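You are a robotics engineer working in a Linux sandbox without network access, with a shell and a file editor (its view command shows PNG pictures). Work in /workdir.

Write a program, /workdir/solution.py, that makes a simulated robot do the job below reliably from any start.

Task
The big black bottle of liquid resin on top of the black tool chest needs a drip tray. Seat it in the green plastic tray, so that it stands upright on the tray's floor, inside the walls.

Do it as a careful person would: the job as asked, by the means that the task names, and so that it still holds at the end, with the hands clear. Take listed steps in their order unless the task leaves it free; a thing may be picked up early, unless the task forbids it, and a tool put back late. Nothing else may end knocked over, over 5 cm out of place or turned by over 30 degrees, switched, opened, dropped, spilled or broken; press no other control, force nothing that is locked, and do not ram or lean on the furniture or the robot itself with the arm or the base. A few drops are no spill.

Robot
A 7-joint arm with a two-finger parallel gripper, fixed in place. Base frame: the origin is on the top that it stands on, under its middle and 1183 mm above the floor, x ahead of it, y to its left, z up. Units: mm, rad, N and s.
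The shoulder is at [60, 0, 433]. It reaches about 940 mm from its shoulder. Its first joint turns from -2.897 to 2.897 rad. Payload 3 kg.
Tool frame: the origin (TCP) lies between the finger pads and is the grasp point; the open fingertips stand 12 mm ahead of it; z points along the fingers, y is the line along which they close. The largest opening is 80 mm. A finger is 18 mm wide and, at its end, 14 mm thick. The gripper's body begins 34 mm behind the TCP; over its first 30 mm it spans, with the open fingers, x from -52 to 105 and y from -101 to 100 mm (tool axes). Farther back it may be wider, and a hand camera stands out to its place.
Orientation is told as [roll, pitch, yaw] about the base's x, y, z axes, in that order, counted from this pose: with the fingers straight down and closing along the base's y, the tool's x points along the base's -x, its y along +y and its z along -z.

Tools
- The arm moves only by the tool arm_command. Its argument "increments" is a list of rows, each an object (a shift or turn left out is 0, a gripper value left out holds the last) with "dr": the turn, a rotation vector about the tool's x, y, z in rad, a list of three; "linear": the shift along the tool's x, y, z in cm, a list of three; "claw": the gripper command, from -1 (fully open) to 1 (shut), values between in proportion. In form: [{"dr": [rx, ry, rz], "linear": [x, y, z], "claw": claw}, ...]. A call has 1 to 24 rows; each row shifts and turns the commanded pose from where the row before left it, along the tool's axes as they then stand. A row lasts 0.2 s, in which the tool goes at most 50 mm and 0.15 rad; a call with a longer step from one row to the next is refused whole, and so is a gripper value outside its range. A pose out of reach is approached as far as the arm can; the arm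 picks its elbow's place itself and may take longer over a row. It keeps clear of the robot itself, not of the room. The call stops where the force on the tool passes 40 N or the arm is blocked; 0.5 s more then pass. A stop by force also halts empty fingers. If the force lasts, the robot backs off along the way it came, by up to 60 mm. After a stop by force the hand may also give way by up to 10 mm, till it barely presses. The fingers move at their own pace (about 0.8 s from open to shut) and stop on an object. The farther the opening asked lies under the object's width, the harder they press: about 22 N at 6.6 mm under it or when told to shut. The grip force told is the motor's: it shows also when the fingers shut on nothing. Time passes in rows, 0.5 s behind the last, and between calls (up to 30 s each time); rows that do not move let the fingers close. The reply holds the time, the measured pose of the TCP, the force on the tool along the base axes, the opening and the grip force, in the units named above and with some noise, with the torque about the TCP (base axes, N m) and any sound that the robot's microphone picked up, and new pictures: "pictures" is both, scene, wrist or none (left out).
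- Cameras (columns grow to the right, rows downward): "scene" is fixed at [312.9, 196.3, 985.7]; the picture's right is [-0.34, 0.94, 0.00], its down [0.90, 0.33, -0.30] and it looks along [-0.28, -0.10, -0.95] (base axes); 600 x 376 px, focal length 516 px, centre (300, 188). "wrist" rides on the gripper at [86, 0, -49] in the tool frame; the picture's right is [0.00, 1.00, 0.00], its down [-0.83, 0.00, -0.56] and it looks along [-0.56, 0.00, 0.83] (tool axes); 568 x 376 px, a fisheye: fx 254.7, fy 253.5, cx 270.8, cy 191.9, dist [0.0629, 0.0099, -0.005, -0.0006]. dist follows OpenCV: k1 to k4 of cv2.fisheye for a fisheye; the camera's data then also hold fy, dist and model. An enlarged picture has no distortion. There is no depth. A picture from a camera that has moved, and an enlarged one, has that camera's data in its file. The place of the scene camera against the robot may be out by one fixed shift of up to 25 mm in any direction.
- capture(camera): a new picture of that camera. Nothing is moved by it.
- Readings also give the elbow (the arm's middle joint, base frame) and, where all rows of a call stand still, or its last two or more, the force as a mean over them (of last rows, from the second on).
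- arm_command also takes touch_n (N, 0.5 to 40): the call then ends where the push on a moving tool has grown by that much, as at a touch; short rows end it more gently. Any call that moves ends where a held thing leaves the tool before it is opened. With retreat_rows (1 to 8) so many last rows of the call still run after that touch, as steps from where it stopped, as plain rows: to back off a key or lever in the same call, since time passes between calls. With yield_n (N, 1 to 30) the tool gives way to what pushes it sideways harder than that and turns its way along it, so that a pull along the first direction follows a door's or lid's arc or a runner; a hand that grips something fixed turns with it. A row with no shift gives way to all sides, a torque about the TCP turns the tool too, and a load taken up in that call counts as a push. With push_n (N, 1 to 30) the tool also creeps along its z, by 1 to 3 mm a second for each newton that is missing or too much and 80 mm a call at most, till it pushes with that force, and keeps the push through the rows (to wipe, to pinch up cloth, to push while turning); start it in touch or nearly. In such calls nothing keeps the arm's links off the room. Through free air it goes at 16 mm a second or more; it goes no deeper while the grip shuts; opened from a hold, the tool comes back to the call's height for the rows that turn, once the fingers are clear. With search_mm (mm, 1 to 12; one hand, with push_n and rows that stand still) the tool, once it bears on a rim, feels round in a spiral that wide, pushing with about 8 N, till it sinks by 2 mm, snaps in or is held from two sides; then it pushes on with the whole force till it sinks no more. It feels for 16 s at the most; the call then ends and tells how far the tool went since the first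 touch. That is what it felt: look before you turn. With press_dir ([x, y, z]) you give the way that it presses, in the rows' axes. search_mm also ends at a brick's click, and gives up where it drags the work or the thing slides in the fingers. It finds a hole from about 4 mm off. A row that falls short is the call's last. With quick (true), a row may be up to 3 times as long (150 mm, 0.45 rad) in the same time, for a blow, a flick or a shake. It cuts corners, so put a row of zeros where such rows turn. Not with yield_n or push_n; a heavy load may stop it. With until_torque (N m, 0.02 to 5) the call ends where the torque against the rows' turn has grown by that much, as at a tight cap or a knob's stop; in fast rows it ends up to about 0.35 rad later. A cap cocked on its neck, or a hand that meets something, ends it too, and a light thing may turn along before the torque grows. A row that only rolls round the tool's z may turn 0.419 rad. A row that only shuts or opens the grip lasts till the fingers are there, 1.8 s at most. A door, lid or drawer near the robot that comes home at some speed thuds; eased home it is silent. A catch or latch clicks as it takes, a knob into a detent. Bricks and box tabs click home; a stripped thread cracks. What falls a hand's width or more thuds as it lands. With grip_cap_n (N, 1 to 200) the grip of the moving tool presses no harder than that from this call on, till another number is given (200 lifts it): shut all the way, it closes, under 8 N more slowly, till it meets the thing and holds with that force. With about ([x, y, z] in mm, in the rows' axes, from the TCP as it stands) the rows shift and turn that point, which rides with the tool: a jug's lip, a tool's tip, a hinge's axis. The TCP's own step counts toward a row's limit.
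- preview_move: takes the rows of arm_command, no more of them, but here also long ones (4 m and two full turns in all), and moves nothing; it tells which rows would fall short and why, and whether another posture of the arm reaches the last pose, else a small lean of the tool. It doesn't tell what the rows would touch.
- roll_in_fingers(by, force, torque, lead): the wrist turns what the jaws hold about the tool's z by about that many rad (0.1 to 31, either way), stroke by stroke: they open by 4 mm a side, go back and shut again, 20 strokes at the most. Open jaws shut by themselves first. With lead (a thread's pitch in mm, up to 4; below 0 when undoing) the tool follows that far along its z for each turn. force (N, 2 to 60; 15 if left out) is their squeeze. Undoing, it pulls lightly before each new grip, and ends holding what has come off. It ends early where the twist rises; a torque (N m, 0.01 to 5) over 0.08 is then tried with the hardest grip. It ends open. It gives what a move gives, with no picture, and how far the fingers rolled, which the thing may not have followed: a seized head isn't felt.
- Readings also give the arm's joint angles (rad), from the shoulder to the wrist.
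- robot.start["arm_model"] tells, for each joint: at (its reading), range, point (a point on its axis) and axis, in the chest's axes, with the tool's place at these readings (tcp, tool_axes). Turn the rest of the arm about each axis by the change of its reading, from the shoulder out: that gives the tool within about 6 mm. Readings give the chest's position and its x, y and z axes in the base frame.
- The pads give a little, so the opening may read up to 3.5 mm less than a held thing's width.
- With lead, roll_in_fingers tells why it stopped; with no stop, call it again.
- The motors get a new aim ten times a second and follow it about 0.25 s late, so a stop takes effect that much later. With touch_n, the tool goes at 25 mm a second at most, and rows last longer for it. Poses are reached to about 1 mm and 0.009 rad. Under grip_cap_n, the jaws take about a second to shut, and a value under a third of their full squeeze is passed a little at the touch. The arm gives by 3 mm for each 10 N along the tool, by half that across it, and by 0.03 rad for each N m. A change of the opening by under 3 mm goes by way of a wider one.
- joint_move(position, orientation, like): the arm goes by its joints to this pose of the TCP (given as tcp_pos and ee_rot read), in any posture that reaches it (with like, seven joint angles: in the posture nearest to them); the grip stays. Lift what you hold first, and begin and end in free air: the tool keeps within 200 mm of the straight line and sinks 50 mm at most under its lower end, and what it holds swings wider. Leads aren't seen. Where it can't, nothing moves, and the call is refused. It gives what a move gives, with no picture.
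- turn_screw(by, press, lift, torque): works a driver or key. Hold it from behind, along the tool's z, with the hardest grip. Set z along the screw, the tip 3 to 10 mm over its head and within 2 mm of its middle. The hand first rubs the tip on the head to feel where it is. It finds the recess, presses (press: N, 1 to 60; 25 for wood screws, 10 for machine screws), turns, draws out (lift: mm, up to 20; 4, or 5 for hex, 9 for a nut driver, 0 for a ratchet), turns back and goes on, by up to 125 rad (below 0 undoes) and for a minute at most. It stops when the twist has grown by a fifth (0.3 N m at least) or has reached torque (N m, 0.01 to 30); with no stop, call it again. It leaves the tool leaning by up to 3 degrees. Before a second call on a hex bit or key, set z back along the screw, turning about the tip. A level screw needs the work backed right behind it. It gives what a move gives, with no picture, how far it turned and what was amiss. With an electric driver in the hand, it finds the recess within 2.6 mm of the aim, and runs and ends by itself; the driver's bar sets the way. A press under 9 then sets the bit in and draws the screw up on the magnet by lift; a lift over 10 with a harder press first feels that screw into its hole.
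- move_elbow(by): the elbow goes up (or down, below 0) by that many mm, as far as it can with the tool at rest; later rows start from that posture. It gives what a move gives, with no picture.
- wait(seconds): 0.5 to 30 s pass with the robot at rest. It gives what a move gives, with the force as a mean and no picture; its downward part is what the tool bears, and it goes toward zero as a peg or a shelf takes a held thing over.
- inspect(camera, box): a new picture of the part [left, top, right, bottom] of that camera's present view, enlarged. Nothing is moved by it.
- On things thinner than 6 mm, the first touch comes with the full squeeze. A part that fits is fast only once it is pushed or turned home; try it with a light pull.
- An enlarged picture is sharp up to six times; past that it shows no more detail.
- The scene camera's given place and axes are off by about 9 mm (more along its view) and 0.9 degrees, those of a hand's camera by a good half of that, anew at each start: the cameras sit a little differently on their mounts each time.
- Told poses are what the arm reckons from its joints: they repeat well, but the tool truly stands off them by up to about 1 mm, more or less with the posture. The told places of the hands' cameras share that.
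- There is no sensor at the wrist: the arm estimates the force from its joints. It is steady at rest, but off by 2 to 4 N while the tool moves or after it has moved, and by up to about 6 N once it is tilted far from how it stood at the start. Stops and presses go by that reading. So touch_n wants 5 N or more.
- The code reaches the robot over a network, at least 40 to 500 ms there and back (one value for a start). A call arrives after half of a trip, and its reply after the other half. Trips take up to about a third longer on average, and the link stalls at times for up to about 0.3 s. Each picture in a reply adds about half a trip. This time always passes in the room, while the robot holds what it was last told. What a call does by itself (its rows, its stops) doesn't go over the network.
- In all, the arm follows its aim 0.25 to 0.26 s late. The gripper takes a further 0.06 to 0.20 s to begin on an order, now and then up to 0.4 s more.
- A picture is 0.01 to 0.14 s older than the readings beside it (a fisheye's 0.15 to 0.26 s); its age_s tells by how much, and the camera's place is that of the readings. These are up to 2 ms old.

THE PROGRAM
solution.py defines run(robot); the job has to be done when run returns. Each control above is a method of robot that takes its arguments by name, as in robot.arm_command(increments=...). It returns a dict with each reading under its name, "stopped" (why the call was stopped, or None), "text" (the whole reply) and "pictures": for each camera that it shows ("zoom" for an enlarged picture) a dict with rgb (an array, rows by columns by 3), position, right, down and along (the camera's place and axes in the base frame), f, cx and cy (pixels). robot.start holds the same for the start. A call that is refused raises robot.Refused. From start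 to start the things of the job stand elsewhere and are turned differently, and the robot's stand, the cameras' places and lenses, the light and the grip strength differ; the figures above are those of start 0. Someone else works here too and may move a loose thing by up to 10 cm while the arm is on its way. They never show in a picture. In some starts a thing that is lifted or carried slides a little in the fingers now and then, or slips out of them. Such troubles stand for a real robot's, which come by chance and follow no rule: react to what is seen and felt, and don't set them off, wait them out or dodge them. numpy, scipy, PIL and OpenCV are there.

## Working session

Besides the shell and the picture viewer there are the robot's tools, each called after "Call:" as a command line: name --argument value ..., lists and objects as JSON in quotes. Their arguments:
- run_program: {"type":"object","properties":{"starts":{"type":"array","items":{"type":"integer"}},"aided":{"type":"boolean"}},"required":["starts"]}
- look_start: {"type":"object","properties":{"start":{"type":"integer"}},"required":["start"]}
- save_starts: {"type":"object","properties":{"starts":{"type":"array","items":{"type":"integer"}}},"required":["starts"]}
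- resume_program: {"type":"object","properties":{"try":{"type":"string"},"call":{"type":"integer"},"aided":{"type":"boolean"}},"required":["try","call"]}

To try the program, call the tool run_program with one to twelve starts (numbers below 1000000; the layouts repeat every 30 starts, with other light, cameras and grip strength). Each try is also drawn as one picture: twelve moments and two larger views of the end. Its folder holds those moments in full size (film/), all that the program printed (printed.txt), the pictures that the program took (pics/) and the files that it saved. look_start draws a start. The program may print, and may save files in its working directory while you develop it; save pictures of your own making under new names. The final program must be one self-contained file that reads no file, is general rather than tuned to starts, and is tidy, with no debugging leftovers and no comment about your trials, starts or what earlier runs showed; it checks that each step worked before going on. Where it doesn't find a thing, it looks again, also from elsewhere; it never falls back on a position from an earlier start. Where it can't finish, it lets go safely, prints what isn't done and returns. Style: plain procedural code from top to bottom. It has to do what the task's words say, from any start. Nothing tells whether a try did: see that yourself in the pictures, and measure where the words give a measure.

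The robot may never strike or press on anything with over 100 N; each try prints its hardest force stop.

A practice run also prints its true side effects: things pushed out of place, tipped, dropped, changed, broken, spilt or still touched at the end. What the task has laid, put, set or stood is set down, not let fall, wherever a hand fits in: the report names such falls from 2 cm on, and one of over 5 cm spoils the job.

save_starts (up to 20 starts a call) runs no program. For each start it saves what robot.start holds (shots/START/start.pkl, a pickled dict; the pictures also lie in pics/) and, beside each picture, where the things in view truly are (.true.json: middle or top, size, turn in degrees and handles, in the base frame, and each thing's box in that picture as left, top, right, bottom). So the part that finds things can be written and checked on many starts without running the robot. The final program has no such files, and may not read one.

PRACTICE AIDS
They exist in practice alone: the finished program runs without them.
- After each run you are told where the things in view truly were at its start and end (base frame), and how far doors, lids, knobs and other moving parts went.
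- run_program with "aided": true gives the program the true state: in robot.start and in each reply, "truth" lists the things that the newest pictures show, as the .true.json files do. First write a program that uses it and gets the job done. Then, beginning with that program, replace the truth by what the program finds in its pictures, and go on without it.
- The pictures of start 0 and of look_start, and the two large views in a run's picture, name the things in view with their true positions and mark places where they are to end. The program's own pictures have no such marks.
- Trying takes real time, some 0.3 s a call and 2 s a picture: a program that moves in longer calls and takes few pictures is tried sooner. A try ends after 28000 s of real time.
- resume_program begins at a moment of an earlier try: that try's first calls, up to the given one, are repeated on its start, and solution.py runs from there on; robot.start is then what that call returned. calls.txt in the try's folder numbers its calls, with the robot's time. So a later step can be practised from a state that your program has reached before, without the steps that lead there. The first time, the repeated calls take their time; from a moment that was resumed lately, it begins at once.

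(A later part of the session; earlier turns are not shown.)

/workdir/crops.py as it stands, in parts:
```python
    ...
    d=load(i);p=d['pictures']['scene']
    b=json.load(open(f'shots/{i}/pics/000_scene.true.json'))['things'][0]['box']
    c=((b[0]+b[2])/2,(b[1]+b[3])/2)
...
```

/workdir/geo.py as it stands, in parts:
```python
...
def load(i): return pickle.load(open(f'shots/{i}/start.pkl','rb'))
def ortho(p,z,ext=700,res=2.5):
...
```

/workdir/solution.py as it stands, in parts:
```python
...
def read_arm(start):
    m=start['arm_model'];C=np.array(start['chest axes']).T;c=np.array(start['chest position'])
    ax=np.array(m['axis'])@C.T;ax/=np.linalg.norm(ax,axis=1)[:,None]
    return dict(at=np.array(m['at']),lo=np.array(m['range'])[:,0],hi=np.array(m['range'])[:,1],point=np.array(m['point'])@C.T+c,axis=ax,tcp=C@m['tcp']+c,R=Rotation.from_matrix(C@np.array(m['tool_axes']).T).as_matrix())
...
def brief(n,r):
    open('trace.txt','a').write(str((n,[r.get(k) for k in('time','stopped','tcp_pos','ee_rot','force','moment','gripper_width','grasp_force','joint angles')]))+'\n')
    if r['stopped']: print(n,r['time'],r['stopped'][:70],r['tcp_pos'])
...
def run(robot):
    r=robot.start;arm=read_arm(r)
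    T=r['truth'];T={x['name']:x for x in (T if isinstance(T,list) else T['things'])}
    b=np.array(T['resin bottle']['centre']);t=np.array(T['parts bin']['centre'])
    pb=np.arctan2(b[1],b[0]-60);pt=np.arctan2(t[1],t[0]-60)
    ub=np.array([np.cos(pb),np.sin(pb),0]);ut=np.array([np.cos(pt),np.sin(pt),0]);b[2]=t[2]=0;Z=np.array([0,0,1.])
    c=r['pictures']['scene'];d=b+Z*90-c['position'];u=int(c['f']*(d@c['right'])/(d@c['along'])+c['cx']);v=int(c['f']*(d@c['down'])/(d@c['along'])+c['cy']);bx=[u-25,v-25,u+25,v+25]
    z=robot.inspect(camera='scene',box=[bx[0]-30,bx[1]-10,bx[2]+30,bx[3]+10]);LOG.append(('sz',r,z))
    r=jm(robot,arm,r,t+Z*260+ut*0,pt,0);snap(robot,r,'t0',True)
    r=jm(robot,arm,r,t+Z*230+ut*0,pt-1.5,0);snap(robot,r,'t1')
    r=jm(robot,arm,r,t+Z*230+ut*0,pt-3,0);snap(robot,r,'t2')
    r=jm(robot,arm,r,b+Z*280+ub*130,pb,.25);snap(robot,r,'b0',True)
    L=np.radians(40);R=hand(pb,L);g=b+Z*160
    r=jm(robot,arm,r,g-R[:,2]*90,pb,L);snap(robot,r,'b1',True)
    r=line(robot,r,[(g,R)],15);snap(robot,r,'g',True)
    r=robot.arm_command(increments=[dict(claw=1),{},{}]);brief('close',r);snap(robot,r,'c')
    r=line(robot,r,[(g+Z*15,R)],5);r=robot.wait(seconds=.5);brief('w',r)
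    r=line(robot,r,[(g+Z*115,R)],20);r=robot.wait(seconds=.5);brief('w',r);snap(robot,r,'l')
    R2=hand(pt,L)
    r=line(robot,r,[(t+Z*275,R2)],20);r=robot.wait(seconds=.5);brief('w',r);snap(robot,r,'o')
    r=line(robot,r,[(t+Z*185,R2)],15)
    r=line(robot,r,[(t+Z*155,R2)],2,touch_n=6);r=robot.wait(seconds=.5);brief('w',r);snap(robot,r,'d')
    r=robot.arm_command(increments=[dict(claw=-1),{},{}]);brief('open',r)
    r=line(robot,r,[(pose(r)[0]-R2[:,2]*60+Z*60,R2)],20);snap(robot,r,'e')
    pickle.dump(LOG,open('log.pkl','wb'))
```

View /tmp/o.png

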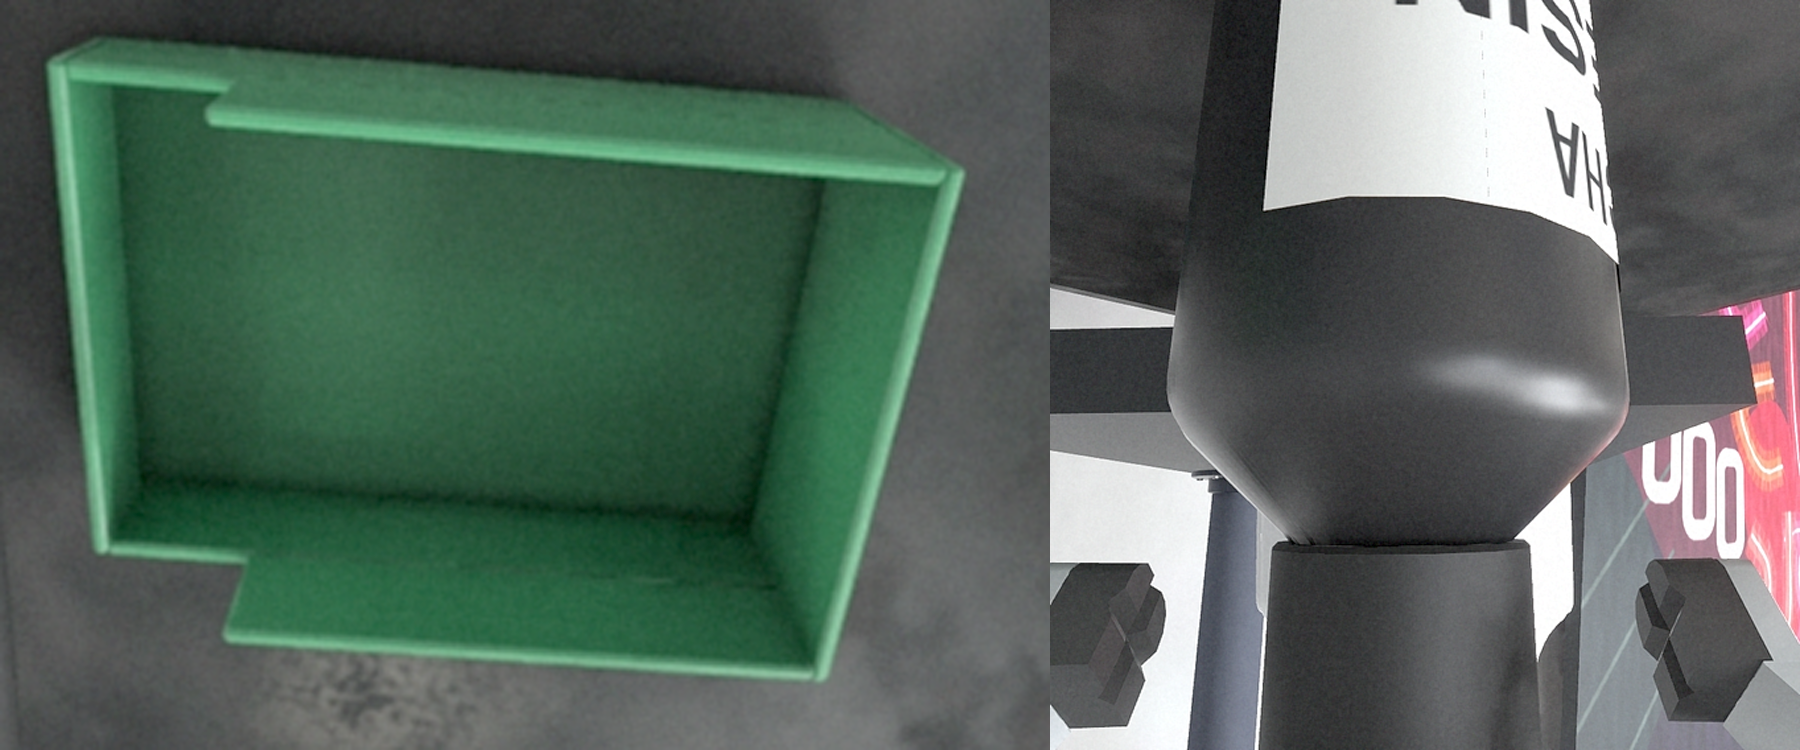

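```bash
cd /workdir; cat > vis.py <<'E'
import cv2
import numpy as np
from scipy.ndimage import map_coordinates
from scipy.spatial.transform import Rotation
UP=np.array([0.,0.,1.])
def unit(v): return v/np.maximum(np.linalg.norm(v,axis=-1,keepdims=True),1e-9)
def turn(v): return cv2.Rodrigues(np.array(v,float))[0]
def make_view(p):
    rgb=p['rgb'].astype('f4');s=cv2.GaussianBlur(rgb,(0,0),.8)
    return dict(rgb=rgb,soft=s,told=np.array(p['position'],float),told_axes=np.array([p['right'],p['down'],p['along']],float).T,f=np.array([p['f'],p.get('fy',p['f'])]),c=np.array([p['cx'],p['cy']])-OFF,dist=p.get('dist'),
      green=(s[...,1]-np.maximum(s[...,0],s[...,2]))/(s[...,1]+10))
OFF=0.5
def mounted(v,m): return dict(v,eye=v['told']+v['told_axes']@m[:3],axes=v['told_axes']@turn(m[3:6]))
def project(v,P):
    c=(P-v['eye'])@v['axes']
    if v['dist'] is None: s=1/np.maximum(c[...,2],1)
    else:
        r=np.hypot(c[...,0],c[...,1])+1e-6;t=np.minimum(np.arctan2(r,c[...,2]),1.6)
        s=t*np.polyval(np.r_[v['dist'][::-1],1],t*t)/r
    return c[...,:2]*s[...,None]*v['f']+v['c']
def sample(im,uv): return map_coordinates(im,[uv[...,1],uv[...,0]],order=1,cval=np.nan)
def hits(eye,P,boxes):
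    d=(P-eye)[...,None,:];d=np.where(np.abs(d)<1e-9,1e-9,d)
    a=(boxes[:,0]-eye)/d;b=(boxes[:,1]-eye)/d
    return (np.minimum(a,b).max(-1)<np.maximum(a,b).min(-1)).any(-1)
def tray_model(low=41,step=-48,w=50,l=80,h=75):
    t=3
    B=np.array([[[-w,-l,0],[w,l,low]],[[-w,step,0],[-w+t,l,h]],[[w-t,step,0],[w,l,h]],[[-w,l-t,0],[w,l,h]]],float)
    E=[]
    side=[(-l,0),(-l,low),(step,low),(step,h),(l,h),(l,0),(-l,0)]
    for x in(-w,w):
        E+=[((x,*a),(x,*b)) for a,b in zip(side,side[1:])]
    E+=[((-w,*a),(w,*a)) for a in[(-l,0),(-l,low),(l,h),(l,0)]]
    P=[];T=[]
    N=[6,5,5,20,12,24]*2+[16]*4
    for (a,b),n in zip(np.array(E,float),N):
        P+=[a+(b-a)*(k+1)/(n+1) for k in range(n)];T+=[unit(b-a)]*n
    return B,np.array(P),np.array(T)
E
cat > t.py <<'E'
from vis import *;import vis,pickle,glob
from scipy.optimize import least_squares
np.set_printoptions(precision=2,suppress=True,linewidth=170)
def fit(views,x0,free):
    x=np.r_[x0,np.zeros(6),[41,-48,50,80,75]];x00=x.copy();sig=np.r_[100,100,1,4,4,5,.007,.007,.007,[free]*5]
    def pts(x,v):
        B,P,T=tray_model(*x[9:]);R=turn(UP*x[2]);o=np.r_[x[:2],0];v=mounted(v,x[3:9])
        return project(v,P@R.T+o)
    for reach in(14,14,8,5,3,3):
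        data=[]
        for v in views:
            B,P,T=tray_model(*x[9:]);R=turn(UP*x[2]);o=np.r_[x[:2],0];m=mounted(v,x[3:9]);e=R.T@(m['eye']-o)
            n=unit(np.cross(T,P-e));a=hits(e,P+n*.5,B)|hits(e,P+n*3,B);b=hits(e,P-n*.5,B)|hits(e,P-n*3,B)
            n*=np.where(a,-1,1)[:,None]
            uv=project(m,P@R.T+o);t=unit(project(m,(P+T)@R.T+o)-uv);nn=t[:,::-1]*[1,-1]
            nn*=np.sign(((project(m,(P+n)@R.T+o)-uv)*nn).sum(1))[:,None]
            s=np.arange(-reach,reach+.01,.25)
            G=v['soft'][...,1]-np.maximum(v['soft'][...,0],v['soft'][...,2]) if MODE==0 else v['soft'][...,1]-v['soft'][...,0] if MODE==1 else v['green']
            g=sample(G,uv[:,None]+nn[:,None]*(s[:,None]-.75))-sample(G,uv[:,None]+nn[:,None]*(s[:,None]+.75))
            ok=(a!=b)&np.isfinite(g).all(1);k=np.nan_to_num(g).argmax(1)
            data.append((ok,uv+nn*s[k][:,None],nn))
        def res(x): return np.concatenate([((pts(x,v)-q)*n).sum(1)[ok] for v,(ok,q,n) in zip(views,data)]+[(x-x00)/sig])
        r=least_squares(res,x,loss='soft_l1',f_scale=1,x_scale=sig);x=r.x
    return x,np.median(np.abs(r.fun))
out={}
for f in sorted(glob.glob('runs/00[56]*/log.pkl')):
    if '20' in f: continue
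    log=pickle.load(open(f,'rb'));V=[make_view(list(c['pictures'].values())[0]) for n,r,c in log if n in('t0','t1','t2')]
    tr=[x for n,r,c in log[:3] for x in c['truth'] if x['name']=='parts bin'][0];x0=np.r_[tr['centre'][:2],np.radians(tr['yaw'])]
    for MODE,free in((1,10),(1,.01)):
        x,e=fit(V,x0,free);print(f[5:16],MODE,x[:2]-x0[:2],np.degrees(x[2]-x0[2]).round(1),x[3:6],np.degrees(x[6:9]),x[9:],e.round(2))
        if free>1: out[f]=x
pickle.dump(out,open('/tmp/cal.pkl','wb'))
E
python3 t.py
```

```text
005_start8/ 1 [ 0.08 -0.19] 0.0 [ 0.5  -0.18  2.4 ] [0.3  0.17 0.08] [ 42.37 -47.76  50.2   80.69  78.14] 0.24
005_start8/ 1 [ 0.24 -0.43] 0.1 [ 0.59 -3.06  5.65] [0.06 0.16 0.07] [ 41. -48.  50.  80.  75.] 0.25
006_start1/ 1 [1.09 0.4 ] -0.4 [-0.51 -1.99 -6.27] [ 0.11 -0.07 -0.03] [ 42.42 -44.53  49.98  80.04  77.7 ] 0.23
006_start1/ 1 [0.69 0.29] -0.4 [-1.01 -6.73 -5.37] [-0.61  0.03  0.04] [ 41. -48.  50.  80.  75.] 0.25
006_start10 1 [-0.82  0.13] 0.7 [-3.98  2.41  0.27] [-0.26 -0.23 -0.09] [ 39.92 -46.06  50.7   81.31  75.92] 0.24
006_start10 1 [-1.14  0.02] 0.7 [-4.08  0.45  3.6 ] [-0.46 -0.2  -0.08] [ 41. -48.  50.  80.  75.] 0.25
006_start11 1 [ 0.2  -0.74] -0.3 [ 3.88  2.15 -0.17] [0.61 0.58 0.2 ] [ 41.76 -45.49  50.34  80.82  78.58] 0.24
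006_start11 1 [ 0.3  -1.32] -0.3 [ 4.15 -1.83  3.24] [0.17 0.53 0.19] [ 41. -48.  50.  80.  75.] 0.25
006_start13 1 [0.05 1.62] 0.3 [ 2.8   2.02 -4.63] [0.7  0.16 0.02] [ 38.31 -44.19  50.23  79.99  74.23] 0.24
006_start13 1 [-0.15  1.39] 0.3 [ 2.35 -0.37 -6.34] [0.09 0.28 0.06] [ 41. -48.  50.  80.  75.] 0.25
006_start19 1 [-0.13 -0.03] 0.2 [7.92 2.21 2.15] [-0.16 -0.09 -0.08] [ 41.14 -43.82  50.11  80.07  77.09] 0.24
006_start19 1 [0.12 0.  ] 0.1 [ 7.43 -1.41  2.88] [-0.72  0.02  0.04] [ 41. -48.  50.  80.  75.] 0.25
006_start26 1 [-0.79 -0.22] -0.3 [ 1.09  3.19 -2.22] [ 0.12 -0.08 -0.08] [ 36.43 -44.1   49.98  79.55  71.96] 0.25
006_start26 1 [-0.58 -0.11] -0.3 [ 0.62  3.08 -6.87] [-0.33  0.02 -0.  ] [ 41. -48.  50.  80.  75.] 0.26
006_start7/ 1 [-0.59  0.09] -0.5 [ 2.7  -2.97 -4.09] [-0.37  0.06  0.01] [ 33.74 -46.4   51.6   82.66  69.3 ] 0.23
006_start7/ 1 [-0.45  0.08] -0.5 [ 2.27 -0.98 -1.73] [-0.32  0.14  0.06] [ 41. -48.  50.  80.  75.] 0.25
```

```bash
cd /workdir; sed -i 's/\[41,-48,50,80,75\]/[41,-45,50,80,75]/; s/((1,10),(1,.01))/((1,.01),)/; s/if free>1: out/out/' t.py; python3 t.py; cat > t2.py <<'E'
from vis import *;import pickle
C=pickle.load(open('/tmp/cal.pkl','rb'));L=[]
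for f,x in list(C.items())[:5]:
    log=pickle.load(open(f,'rb'))
    tr=[x for n,r,c in log[:1] for x in c['truth'] if x['name']=='resin bottle'][0];b=np.r_[tr['centre'][:2],0]
    v=mounted([make_view(list(c['pictures'].values())[0]) for n,r,c in log if n=='b1z'][0],x[3:9])
    d=v['eye']-b;D=np.hypot(*d[:2]);e=np.r_[d[:2]/D,0];s=np.cross(UP,e)
    r,z=np.meshgrid(np.arange(-45,45,.25),np.arange(185,60,-.125))
    c=np.abs(r)/D
    P=b+(np.abs(r)*c)[...,None]*e+(r*np.sqrt(1-c*c))[...,None]*s+z[...,None]*UP
    uv=project(v,P).astype('f4');im=cv2.remap(v['rgb'][...,::-1],uv[...,0],uv[...,1],1);im=(255*(im/255)**.6).astype('u1').copy()
    for k in range(70,185,5): im[(185-k)*8,::4]=(0,0,255);cv2.putText(im,str(k),(160,(185-k)*8),0,.4,(0,255,255))
    for k in(-36,-20,20,36): im[::4,(k+45)*4]=(0,0,255)
    L.append(im)
cv2.imwrite('/tmp/o.png',np.hstack(L))
E
python3 t2.py
```

```text
005_start8/ 1 [ 0.24 -0.41] 0.1 [ 0.54 -3.12  5.68] [0.05 0.17 0.07] [ 41. -45.  50.  80.  75.] 0.24
006_start1/ 1 [0.89 0.38] -0.4 [-0.33 -4.31 -4.42] [-0.1  -0.1  -0.06] [ 41. -45.  50.  80.  75.] 0.25
006_start10 1 [-1.03  0.05] 0.8 [-4.15  0.86  3.8 ] [-0.38 -0.19 -0.07] [ 41. -45.  50.  80.  75.] 0.24
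006_start11 1 [ 0.26 -1.22] -0.3 [ 4.16 -1.58  3.46] [0.22 0.54 0.2 ] [ 41. -45.  50.  80.  75.] 0.25
006_start13 1 [-0.07  1.52] 0.3 [ 1.9   0.94 -5.72] [0.35 0.36 0.12] [ 41. -45.  50.  80.  75.] 0.25
006_start19 1 [ 0.07 -0.01] 0.2 [ 7.31 -0.62  3.15] [-0.55  0.04  0.04] [ 41. -45.  50.  80.  75.] 0.25
006_start26 1 [-0.62 -0.13] -0.3 [ 0.42  4.1  -6.41] [-0.11  0.06  0.03] [ 41. -45.  50.  80.  75.] 0.25
006_start7/ 1 [-0.51  0.1 ] -0.5 [ 1.63  0.22 -1.44] [-0.05  0.26  0.12] [ 41. -45.  50.  80.  75.] 0.25
```

View /tmp/o.png

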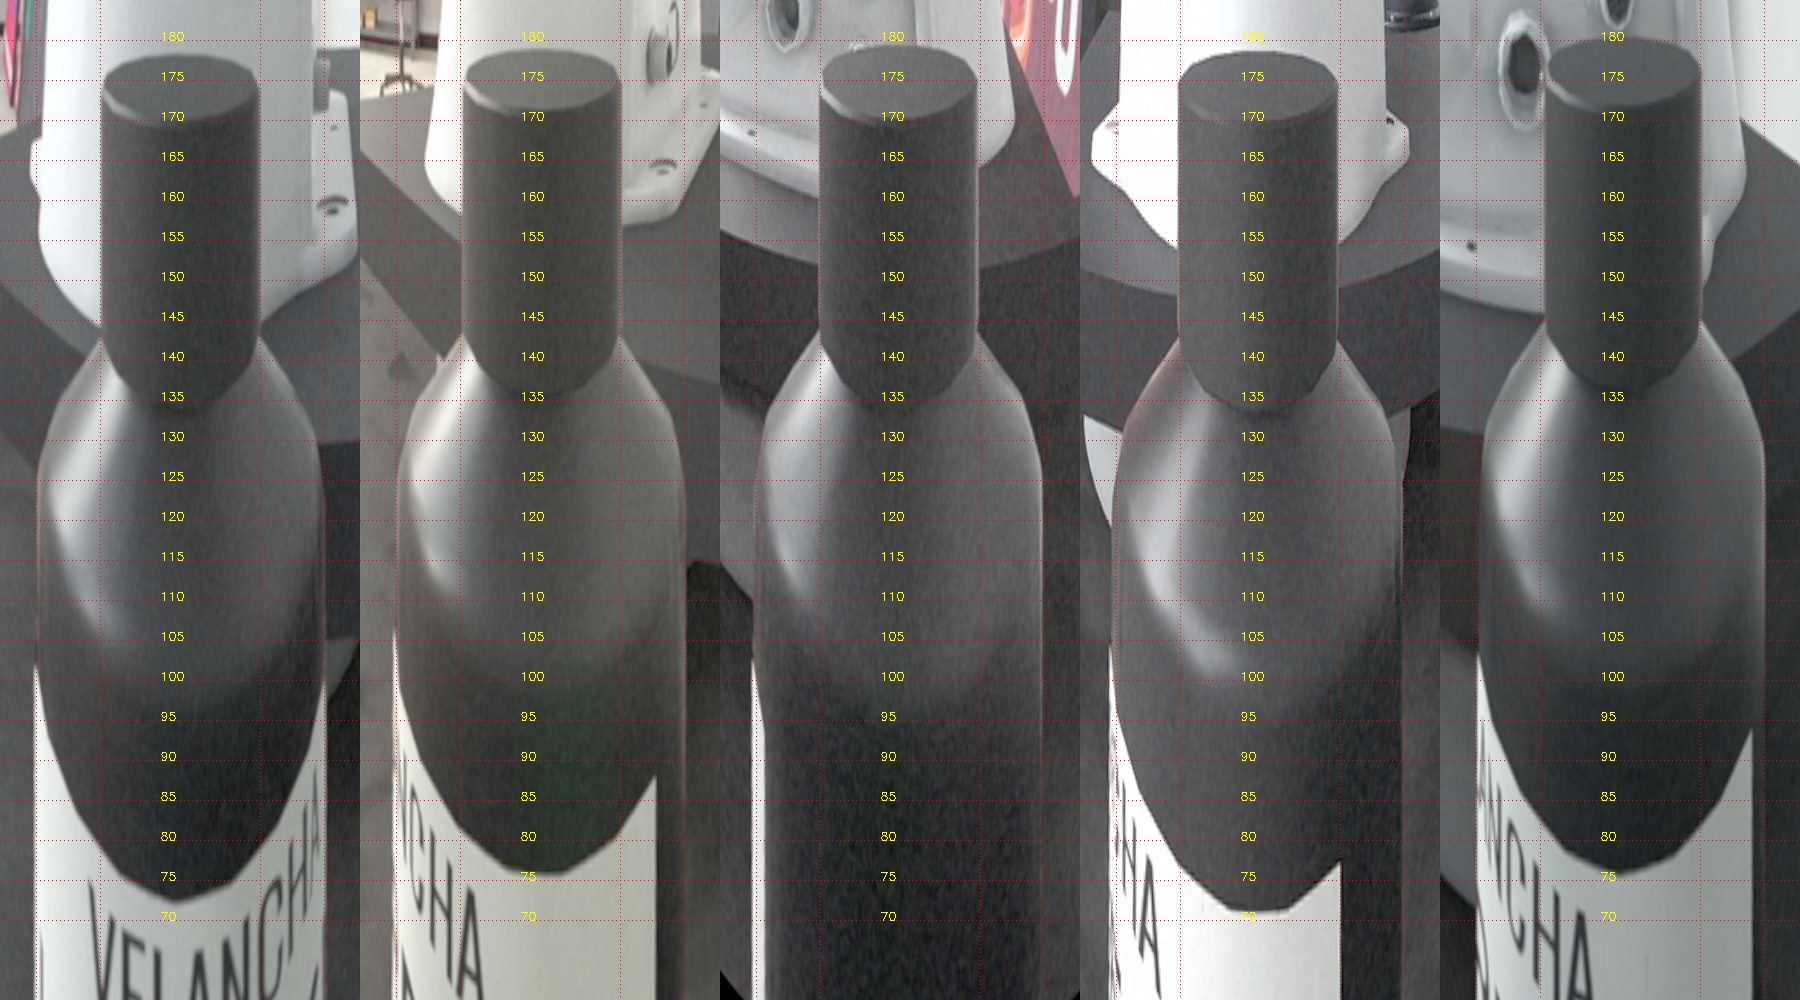

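```bash
cd /workdir; cat >> vis.py <<'E'

PROFILE=np.array([[36,2],[36,122.5],[33.5,129],[19.8,143.5],[19.8,174.5]])
def edge_field(view,blur):
    if 'edges' not in view:
        soft=view['soft']
        g=cv2.Sobel(soft,-1,1,0)+1j*cv2.Sobel(soft,-1,0,1)
        g=g@np.array([[.3,.5,.2],[-.2,.2,0]],'f4').T
        power=(np.abs(g)**2).sum(-1)
        view['edges']=(g*g).sum(-1)/(cv2.GaussianBlur(power,(0,0),2.0)+NOISE*np.median(power)+1)
    e=view['edges'];e=cv2.GaussianBlur(np.dstack([e.real,e.imag]),(0,0),blur)*np.hypot(blur,1)/2
    e=e[...,0]+1j*e[...,1]
    e=e/np.maximum(np.abs(e)/SAT,1)/SAT
    return np.pad(e,1)
NOISE=3;SAT=.6
def bottle_outline(eye,foot,axis):
    d=eye-foot;H=(d*axis).sum(1,keepdims=True);e1=d-H*axis;D=np.linalg.norm(e1,axis=1,keepdims=True)+1e-6;e1=e1/D
    frame=np.stack([e1,np.cross(axis,e1),axis],1).astype('f4')
    r,h=PROFILE.T
    limb=(r[:-1]+np.diff(r)/np.diff(h)*(H-h[:-1]))/D
    A=[];B=[];W=[]
    for i,n in((0,10),(2,2),(3,3)):
        c=np.clip(limb[:,i:i+1],-1,1);rr,hh=np.linspace(PROFILE[i],PROFILE[i+1],n+1).T
        for s in(-1,1):
            P=np.stack([rr*c,rr*s*np.sqrt(1-c*c),hh+0*c],-1);A.append(P[:,:-1]);B.append(P[:,1:]);W.append(np.repeat(np.abs(c)<1,n,1))
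    a=np.linspace(0,2*np.pi,21);mid=np.cos((a[1:]+a[:-1])/2)
    F=[mid>limb[:,i:i+1] for i in range(4)]
    for (rr,hh),w in zip(PROFILE,[F[0]|(H<0),F[0]^F[1],F[1]^F[2],F[2]&F[3],F[3]|(H>h[-1])]):
        P=np.broadcast_to(np.stack([rr*np.cos(a),rr*np.sin(a),hh+0*a],-1),(len(foot),21,3));A.append(P[:,:-1]);B.append(P[:,1:]);W.append(w)
    return np.concatenate(A,1)@frame+foot[:,None],np.concatenate(B,1)@frame+foot[:,None],np.concatenate(W,1)
def lookup(padded,uv):
    h,w=padded.shape
    return padded[np.clip(uv[...,1]+1.5,0,h-1).astype(int),np.clip(uv[...,0]+1.5,0,w-1).astype(int)]
def score(view,field,foot,axis):
    out=[]
    for i in range(0,len(foot),500):
        A,B,W=bottle_outline(view['eye'],foot[i:i+500],axis[i:i+500])
        a=project(view,A);b=project(view,B);d=b-a;d=d[...,0]-1j*d[...,1];L=np.abs(d)+1e-6
        e=-(lookup(field,(a+b)/2)*d*d).real/L
        out.append((e*W).sum(1)/(L*W).sum(1))
    return np.concatenate(out)
def dark(view):
    s=cv2.GaussianBlur(view['rgb'],(0,0),2);return np.pad((s.max(-1)<130)&(np.ptp(s,axis=-1)<8+.25*s.max(-1)),1)
E
cat > t3.py <<'E'
from vis import *;import vis,pickle,json,time,sys
from geo import load
np.set_printoptions(precision=2,suppress=True,linewidth=170)
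for i in range(30):
    v=mounted(make_view(load(i)['pictures']['scene']),np.zeros(6));b=np.array(json.load(open(f'shots/{i}/pics/000_scene.true.json'))['things'][0]['centre'])*[1,1,0]
    t=time.time();g=np.arange(-700,760,4.);P=np.stack([*np.meshgrid(g,g),np.zeros((len(g),)*2)],-1).reshape(-1,3)
    P=P[lookup(dark(v),project(v,P[:,None]+UP*np.array([[140],[160],[172]]))).all(1)]
    s=score(v,edge_field(v,1.0),P,P*0+UP);k=s.argmax();far=np.linalg.norm(P-b,axis=1)>60;k2=np.where(far,s,-1).argmax()
    print(i,len(P),(P[k]-b)[:2],s[k].round(2),s[k2].round(2),P[k2],v['soft'][tuple(project(v,P[k]+UP*170).astype(int)[::-1])],round(time.time()-t,1))
E
python3 t3.py
```

```text
0 26583 [ 12. -19.] 0.72 0.33 [52.  4.  0.] [33.98 35.95 36.96] 0.4
1 19460 [4. 8.] 0.6 0.36 [-392.  184.    0.] [37.94 36.86 35.04] 0.3
2 18697 [-11.  -3.] 0.54 0.22 [152.  84.   0.] [39.17 40.32 41.55] 0.3
3 22192 [-9. -4.] 0.59 0.26 [ 104. -168.    0.] [42.63 46.53 49.4 ] 0.4
4 34634 [-2.  6.] 0.66 0.29 [-52.  32.   0.] [21.2  21.38 22.96] 0.5
5 23581 [15.  1.] 0.5 0.23 [-76. 568.   0.] [27.27 27.92 30.5 ] 0.4
6 17544 [-2.  7.] 0.56 0.27 [424.  64.   0.] [47.06 47.21 46.82] 0.3
7 18207 [5. 1.] 0.63 0.25 [ 32. -88.   0.] [39.35 43.45 45.53] 0.3
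8 26722 [2. 2.] 0.74 0.31 [84. 16.  0.] [29.84 30.73 31.7 ] 0.4
9 24617 [-27.   0.] 0.57 0.31 [ 468. -560.    0.] [69.46 70.11 69.79] 0.4
10 18984 [-6. 10.] 0.68 0.34 [ 116. -452.    0.] [47.04 49.26 49.36] 0.3
11 17052 [16. -5.] 0.42 0.33 [120. -84.   0.] [69.39 72.42 74.77] 0.3
12 27657 [-20. -14.] 0.63 0.26 [  96. -104.    0.] [24.13 26.06 28.19] 0.4
13 22818 [ 10. -14.] 0.7 0.27 [  56. -324.    0.] [26.96 28.14 27.57] 0.3
14 13017 [3. 0.] 0.66 0.29 [128. -32.   0.] [42.27 44.61 46.43] 0.2
15 20828 [-4.  5.] 0.65 0.29 [-64. 176.   0.] [42.29 41.21 39.51] 0.3
16 26976 [ 4. -7.] 0.62 0.25 [ 124. -532.    0.] [24.63 23.48 24.11] 0.4
17 19381 [-9.  1.] 0.65 0.29 [ 72. -96.   0.] [32.64 32.9  31.26] 0.3
18 31907 [-10.   4.] 0.58 0.31 [ 64. 344.   0.] [39.15 40.46 41.55] 0.5
19 18970 [-13. -15.] 0.6 0.26 [240. 372.   0.] [53.58 53.72 53.22] 0.3
20 15939 [ 2. -2.] 0.66 0.25 [252. 312.   0.] [53.7  58.44 60.69] 0.3
21 17089 [ 12. -21.] 0.46 0.33 [-228.  108.    0.] [39.26 42.36 45.06] 0.3
22 19087 [-9.  3.] 0.58 0.29 [ 120. -288.    0.] [32.78 33.69 31.63] 0.3
23 24101 [-14.   1.] 0.67 0.27 [-156.  184.    0.] [39.34 42.27 41.15] 0.4
24 32603 [-9.  7.] 0.62 0.32 [-208.  248.    0.] [27.79 28.34 28.56] 0.5
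25 20531 [0. 2.] 0.67 0.28 [112. -96.   0.] [55.58 53.97 53.01] 0.3
26 21042 [10. -6.] 0.68 0.31 [220. 364.   0.] [42.3  42.55 43.62] 0.3
27 13118 [20. -5.] 0.58 0.29 [-184.  120.    0.] [58.21 64.57 69.12] 0.2
28 18089 [-17.  22.] 0.73 0.29 [-204. -308.    0.] [46.18 47.58 46.93] 0.3
29 19738 [-1. -4.] 0.66 0.29 [ 80. -88.   0.] [40.41 42.36 44.51] 0.3
```

```bash
cd /workdir; cat > t2.py <<'E'
from vis import *;import pickle
from geo import load,ortho
C=pickle.load(open('/tmp/cal.pkl','rb'));L=[]
def ring(x,y,r,z): a=np.linspace(0,6.28,60);return np.c_[x+r*np.cos(a),y+r*np.sin(a),a*0+z]
P=[]
c=[(-200,-130),(150,-130),(150,215),(-200,215),(-200,-130)]
for z in(75,100):
    for a,b in zip(c,c[1:]):P.append(np.linspace((*a,z),(*b,z),80))
P+=[ring(-160,175,25,z) for z in(100,200,300)]+[ring(60,0,60,z) for z in(100,240,300)]+[ring(0,0,100,0)]
P=np.vstack(P)
for f,x in list(C.items())[:6]:
    log=pickle.load(open(f,'rb'))
    v=mounted([make_view(list(c['pictures'].values())[0]) for n,r,c in log if n=='b0z'][0],x[3:9])
    im=(255*(v['rgb'][...,::-1]/255)**.6).astype('u1').copy()
    for u in project(v,P).round().astype(int):
        if 0<=u[0]<568 and 0<=u[1]<568: im[u[1],u[0]]=(0,0,255)
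    L.append(im)
L+=[cv2.resize(ortho(load(i)['pictures']['scene'],z,1000,2000/568),(568,568)) for i,z in((15,0),(15,-1183),(9,-1183))]
cv2.imwrite('/tmp/o.png',np.vstack([np.hstack(L[j:j+3]) for j in(0,3,6)]))
E
python3 t2.py
```

```text
(no output)
```

View /tmp/o.png

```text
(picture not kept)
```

```bash
cd /workdir; ls; ls runs; cp solution.py explore.py
```

```text
crops.py
geo.py
kin.py
ov.py
pics
runs
sheet.py
shots
solution.py
start0
t.py
t2.py
t3.py
vis.py
002_start1
004_start8
005_start8
006_start1
006_start10
006_start11
006_start13
006_start19
006_start20
006_start26
006_start7
```

```bash
cd /workdir; cat > main.py <<'E'
"""Stand the black resin bottle upright in the green tray.

Lengths are in mm and places in the base frame, where z = 0 is the top of the tool chest.
A tool pose is (place, axes), a bottle pose is (foot, axis), a pose on the top is (x, y, yaw).
A solid is (pose on the top, boxes, radius by which the boxes are widened sideways).
The namespace `job` holds the robot, its latest readings and what has been seen so far.
"""
from itertools import product
from types import SimpleNamespace

import cv2
import numpy as np
from scipy.ndimage import map_coordinates
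from scipy.optimize import least_squares
from scipy.spatial.transform import Rotation

UP = np.array([0.0, 0.0, 1.0])
FINGERS_DOWN = np.diag([-1.0, 1.0, -1.0])

# The things. The bottle is turned from a profile of (radius, height) and is held by its cap.
PROFILE = np.array([[36, 2], [36, 122.5], [33.5, 129], [19.8, 143.5], [19.8, 174.5]])
BOTTLE_RADIUS = 36.0
GRIP_HEIGHT = 158.0
CAP_OPENING = (33.0, 44.0)
TRAY = np.array([[[-50, -80, 0], [50, 80, 3]],
                 [[-50, -80, 0], [50, -77, 41]], [[-50, 77, 0], [50, 80, 75]],
                 [[-50, -80, 0], [-47, 80, 41]], [[-50, -45, 0], [-47, 80, 75]],
                 [[47, -80, 0], [50, 80, 41]], [[47, -45, 0], [50, 80, 75]]], float)
TRAY_PLAY = np.array([47.0, 77.0]) - BOTTLE_RADIUS
PAINT = np.array([[[-24, -11, 0], [24, 11, 118]], [[-11, -24, 0], [11, 24, 118]]], float)

# The robot's own stand: plate, foot, column and camera pole.
COLUMN = np.array([60.0, 0.0, 0.0])
POLE_AZIMUTH = 2.5
PLATE = np.array([[[-200, -130, 75], [150, 215, 100]]], float)
STAND = [((0, 0, 0), PLATE, 0),
         ((0, 0, 0), np.array([[[-65, -60, 100], [95, 60, 180]]]), 35),
         ((60, 0, 0), np.array([[[-20, 0, 100], [0, 0, 500]]]), 62),
         ((-165, 168, 0), np.array([[[0, 0, 100], [0, 0, 1200]]]), 32)]
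# Balls (x, y, z, radius) in the tool frame that cover the open fingers, hand, camera and wrist.
HAND = np.array([(0, side * y, z, r) for side in (-1, 1) for y, z, r in ((47, 2, 11), (54, -18, 13))]
                + [(x, y, z, 13) for x, y, z in product((-39, -10, 20), range(-88, 89, 22), (-47, -85))]
                + [(55, 0, -75, 22), (86, 0, -54, 22)] + [(0, 0, z, 50) for z in (-140, -195, -250)], float)

WORK_RADIUS = 750.0
FREE_HEIGHT = 195.0
APPROACH = 65.0
CARRY_HEIGHTS = (100.0, 125.0, 175.0)
BOTTLE_MATCH = 0.42
TRAY_MATCH = 0.75


# ---------------------------------------------------------------- geometry

def norm(v):
    return np.linalg.norm(v, axis=-1)


def unit(v):
    return v / np.maximum(norm(v), 1e-9)[..., None]


def turn(vector):
    """The matrix of a rotation vector."""
    return cv2.Rodrigues(np.array(vector, float))[0]


def turn_vector(matrix):
    return Rotation.from_matrix(matrix).as_rotvec()


def level(angle):
    """The horizontal unit vector at this angle from the base's x."""
    return np.stack([np.cos(angle), np.sin(angle), 0 * angle], -1)


def polar(place):
    """Distance and azimuth from the robot's column; the azimuth wraps at the camera pole."""
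    x, y = place[:2] - COLUMN[:2]
    return np.hypot(x, y), POLE_AZIMUTH - (POLE_AZIMUTH - np.arctan2(y, x)) % (2 * np.pi)


def tilt_of(axis):
    return np.arccos(np.clip(axis[2], -1, 1))


def to_base(pose, points):
    return points @ turn(UP * pose[2]).T + [pose[0], pose[1], 0]


def to_local(pose, points):
    return (points - np.array([pose[0], pose[1], 0])) @ turn(UP * pose[2])


def corners(pose, boxes):
    picks = np.array(list(product((0, 1), repeat=3)))
    return to_base(pose, boxes[:, picks, (0, 1, 2)])


def rings(bottle, profile):
    """Points on circles of the given (radius, height) round the bottle's axis."""
    foot, axis = bottle
    across = level(np.linspace(0, 2 * np.pi, 20, endpoint=False))[:, :2] @ np.linalg.svd(axis[None])[2][1:]
    return np.concatenate([foot + radius * across + height * axis for radius, height in profile])


def distance(points, solids):
    """How far each point is from the nearest of the solids."""
    gaps = []
    for pose, boxes, radius in solids:
        local = to_local(pose, points)[..., None, :]
        out = np.maximum(np.maximum(boxes[:, 0] - local, local - boxes[:, 1]), 0)
        gaps.append(np.hypot(np.maximum(norm(out[..., :2]) - radius, 0), out[..., 2]).min(-1))
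    return np.min(gaps, axis=0)


def climb(rate, start, spread, rounds, count):
    """Maximise rate(rows of parameters) by sampling ever closer round the best rows."""
    random = np.random.default_rng(0)
    rows = start + spread * random.normal(size=(count, len(start)))
    best = start
    for _ in range(rounds):
        rows[0] = best
        values = rate(rows)
        elite = rows[np.argsort(-values)[:count // 6]]
        best, middle = elite[0].copy(), elite.mean(0)
        scatter = random.normal(size=(count, len(elite))) @ (elite - middle) / np.sqrt(len(elite))
        rows = (middle + best) / 2 + 1.2 * scatter
    return best, values.max()


# ---------------------------------------------------------------- pictures

def make_view(picture, mount):
    """An undistorted picture with its camera, colour masks and edge directions."""
    soft = cv2.GaussianBlur(picture["rgb"].astype(np.float32), (0, 0), 0.8)
    smooth = cv2.GaussianBlur(soft, (0, 0), 1.2)
    red, green, blue = np.moveaxis(smooth, -1, 0)
    slope = (cv2.Sobel(soft, -1, 1, 0) + 1j * cv2.Sobel(soft, -1, 0, 1)) @ np.float32([[.3, -.2], [.5, .2], [.2, 0]])
    power = (np.abs(slope) ** 2).sum(-1)
    return mounted({
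        "told_eye": np.array(picture["position"], float),
        "told_axes": np.array([picture["right"], picture["down"], picture["along"]], float).T,
        "f": picture["f"], "centre": np.array([picture["cx"], picture["cy"]]) - 0.5,
        "greenness": soft[..., 1] - soft[..., 0],
        "green": (green - red > 0.3 * green + 3) & (green - blue > 0.4 * (green - red)),
        "teal": (green - red > 0.4 * green + 6) & (np.abs(green - blue) < 0.3 * (green - red)),
        "black": (smooth.max(-1) < 140) & (np.ptp(smooth, axis=-1) < 8 + 0.3 * smooth.max(-1)),
        # Squaring doubles the angle, so that dark-to-light and light-to-dark edges count alike.
        "edges": (slope ** 2).sum(-1) / (cv2.GaussianBlur(power, (0, 0), 2) + 3 * np.median(power) + 1),
    }, mount)


def mounted(view, mount):
    """The view with its camera shifted and turned (in its own axes) from where it was told to be."""
    return dict(view, eye=view["told_eye"] + view["told_axes"] @ mount[:3], axes=view["told_axes"] @ turn(mount[3:]))


def project(view, points):
    seen = (points - view["eye"]) @ view["axes"]
    return seen[..., :2] * (view["f"] / np.maximum(seen[..., 2:], 5)) + view["centre"]


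def pixels_at(padded, spots):
    """Values of an image that has been padded by one pixel; the padding stands for all outside."""
    rows, columns = padded.shape
    return padded[np.clip(spots[..., 1] + 1.5, 0, rows - 1).astype(int),
                  np.clip(spots[..., 0] + 1.5, 0, columns - 1).astype(int)]


def silhouette(view, hulls, step=1):
    """The mask, at every step-th pixel, of convex bodies that are given by their points."""
    mask = np.zeros(view["green"][::step, ::step].shape, np.uint8)
    for points in hulls:
        cv2.fillConvexPoly(mask, cv2.convexHull(np.int32(project(view, points) * 8 / step)), 1, shift=3)
    return mask.view(bool)


def hidden_by(view, bottle=None):
    """The part of a view in which the robot's plate, or the bottle, may hide things on the top."""
    plate = np.array(list(product(*np.linspace(*PLATE[0], 8).T)))
    plate = plate[(plate - view["eye"]) @ view["axes"][:, 2] > 20]
    hulls = [plate] if len(plate) else []
    if bottle is not None:
        hulls += [rings(bottle, [(40, -3), (39, 128), (22, 146)]), rings(bottle, [(23, 143), (23, 177)])]
    return silhouette(view, hulls)


# ---------------------------------------------------------------- the tray and the paint bottle in pictures

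def blob_place(view, colour, height, least_area):
    """Where the largest patch of this colour lies over the top, taken to be at this height."""
    _, _, stats, middles = cv2.connectedComponentsWithStats(view[colour].astype(np.uint8))
    for index in 1 + np.argsort(-stats[1:, cv2.CC_STAT_AREA])[:5]:
        ray = view["axes"] @ np.append((middles[index] - view["centre"]) / view["f"], 1)
        depth = (height - view["eye"][2]) / min(ray[2], -1e-3)
        place = view["eye"] + depth * ray
        if polar(place)[0] < WORK_RADIUS and stats[index, cv2.CC_STAT_AREA] * (depth / view["f"]) ** 2 > least_area:
            return place
    return None


def overlap_rater(views, colour, boxes, bottle=None):
    """A function that tells, for poses of the boxes, how well they cover that colour in each view."""
    shown = [~hidden_by(view, bottle)[::2, ::2] for view in views]
    coloured = [view[colour][::2, ::2] & free for view, free in zip(views, shown)]

    def rate(poses):
        values = np.zeros((len(poses), len(views)))
        for row, pose in enumerate(poses):
            hulls = corners(pose, boxes)
            for k, view in enumerate(views):
                drawn = silhouette(view, hulls, 2) & shown[k]
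                values[row, k] = np.count_nonzero(drawn & coloured[k]) / (np.count_nonzero(drawn | coloured[k]) + 1)
        return values
    return rate


def fit_tray(views, near, bottle=None):
    """The tray's pose that best explains the green in the views, and its overlap in the worst view."""
    rate = overlap_rater(views, "green", TRAY, bottle)
    fits = [climb(lambda poses: rate(poses).mean(1), np.array([near[0], near[1], yaw]), (18, 18, 0.4), 9, 42)
            for yaw in np.arange(4) * np.pi / 2]
    pose = max(fits, key=lambda fit: fit[1])[0]
    return pose, rate([pose]).min()


def tray_borders(view, pose, reach):
    """Points of the tray's outline, their outward normals in the view, and where the green really ends."""
    side = [(-80, 0), (-80, 41), (-45, 41), (-45, 75), (80, 75), (80, 0), (-80, 0)]
    lines = [((x, *a), (x, *b)) for x in (-50, 50) for a, b in zip(side, side[1:])]
    lines += [((-50, *side[k]), (50, *side[k])) for k in (0, 1, 4, 5)]
    cuts = [np.linspace(a, b, int(norm(b - a) / 5)) for a, b in np.array(lines, float)]
    points, ahead = np.concatenate([c[1:-1] for c in cuts]), np.concatenate([c[2:] for c in cuts])
    spots = project(view, points)
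    normals = unit(project(view, ahead) - spots)[:, ::-1] * (1, -1)
    drawn = np.pad(silhouette(view, corners(pose, TRAY)), 1)
    before, behind = pixels_at(drawn, spots + 2.5 * normals), pixels_at(drawn, spots - 2.5 * normals)
    normals[before] *= -1
    offsets = np.arange(-reach - 1, reach + 1.1, 0.25)
    probes = spots[:, None] + offsets[:, None] * normals[:, None]
    greenness = map_coordinates(view["greenness"], (probes[..., 1], probes[..., 0]), order=1, cval=np.nan)
    drop = greenness[:, :-8] - greenness[:, 8:]
    good = (before != behind) & (drop.max(1) > 3) & ~pixels_at(np.pad(hidden_by(view), 1), spots)
    found = spots + offsets[4 + drop.argmax(1), None] * normals
    return points[good], normals[good], found[good]


def calibrate(views, pose):
    """Fit the tray's pose and the hand camera's mounting error to the tray's outline in several views."""
    start = np.r_[pose, np.zeros(6)]
    spread = np.array([100, 100, 1, 4, 4, 5, 0.005, 0.005, 0.005])

    def misfit(values, borders):
        gaps = [((project(mounted(view, values[3:]), to_base(values, points)) - found) * normals).sum(1)
                for view, (points, normals, found) in zip(views, borders)]
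        return np.concatenate(gaps + [(values - start) / spread])

    values = start
    for reach in (12, 9, 6, 4, 3):
        borders = [tray_borders(mounted(view, values[3:]), values[:3], reach) for view in views]
        values = least_squares(misfit, values, loss="soft_l1", x_scale=spread, args=(borders,)).x
    return values[:3], values[3:]


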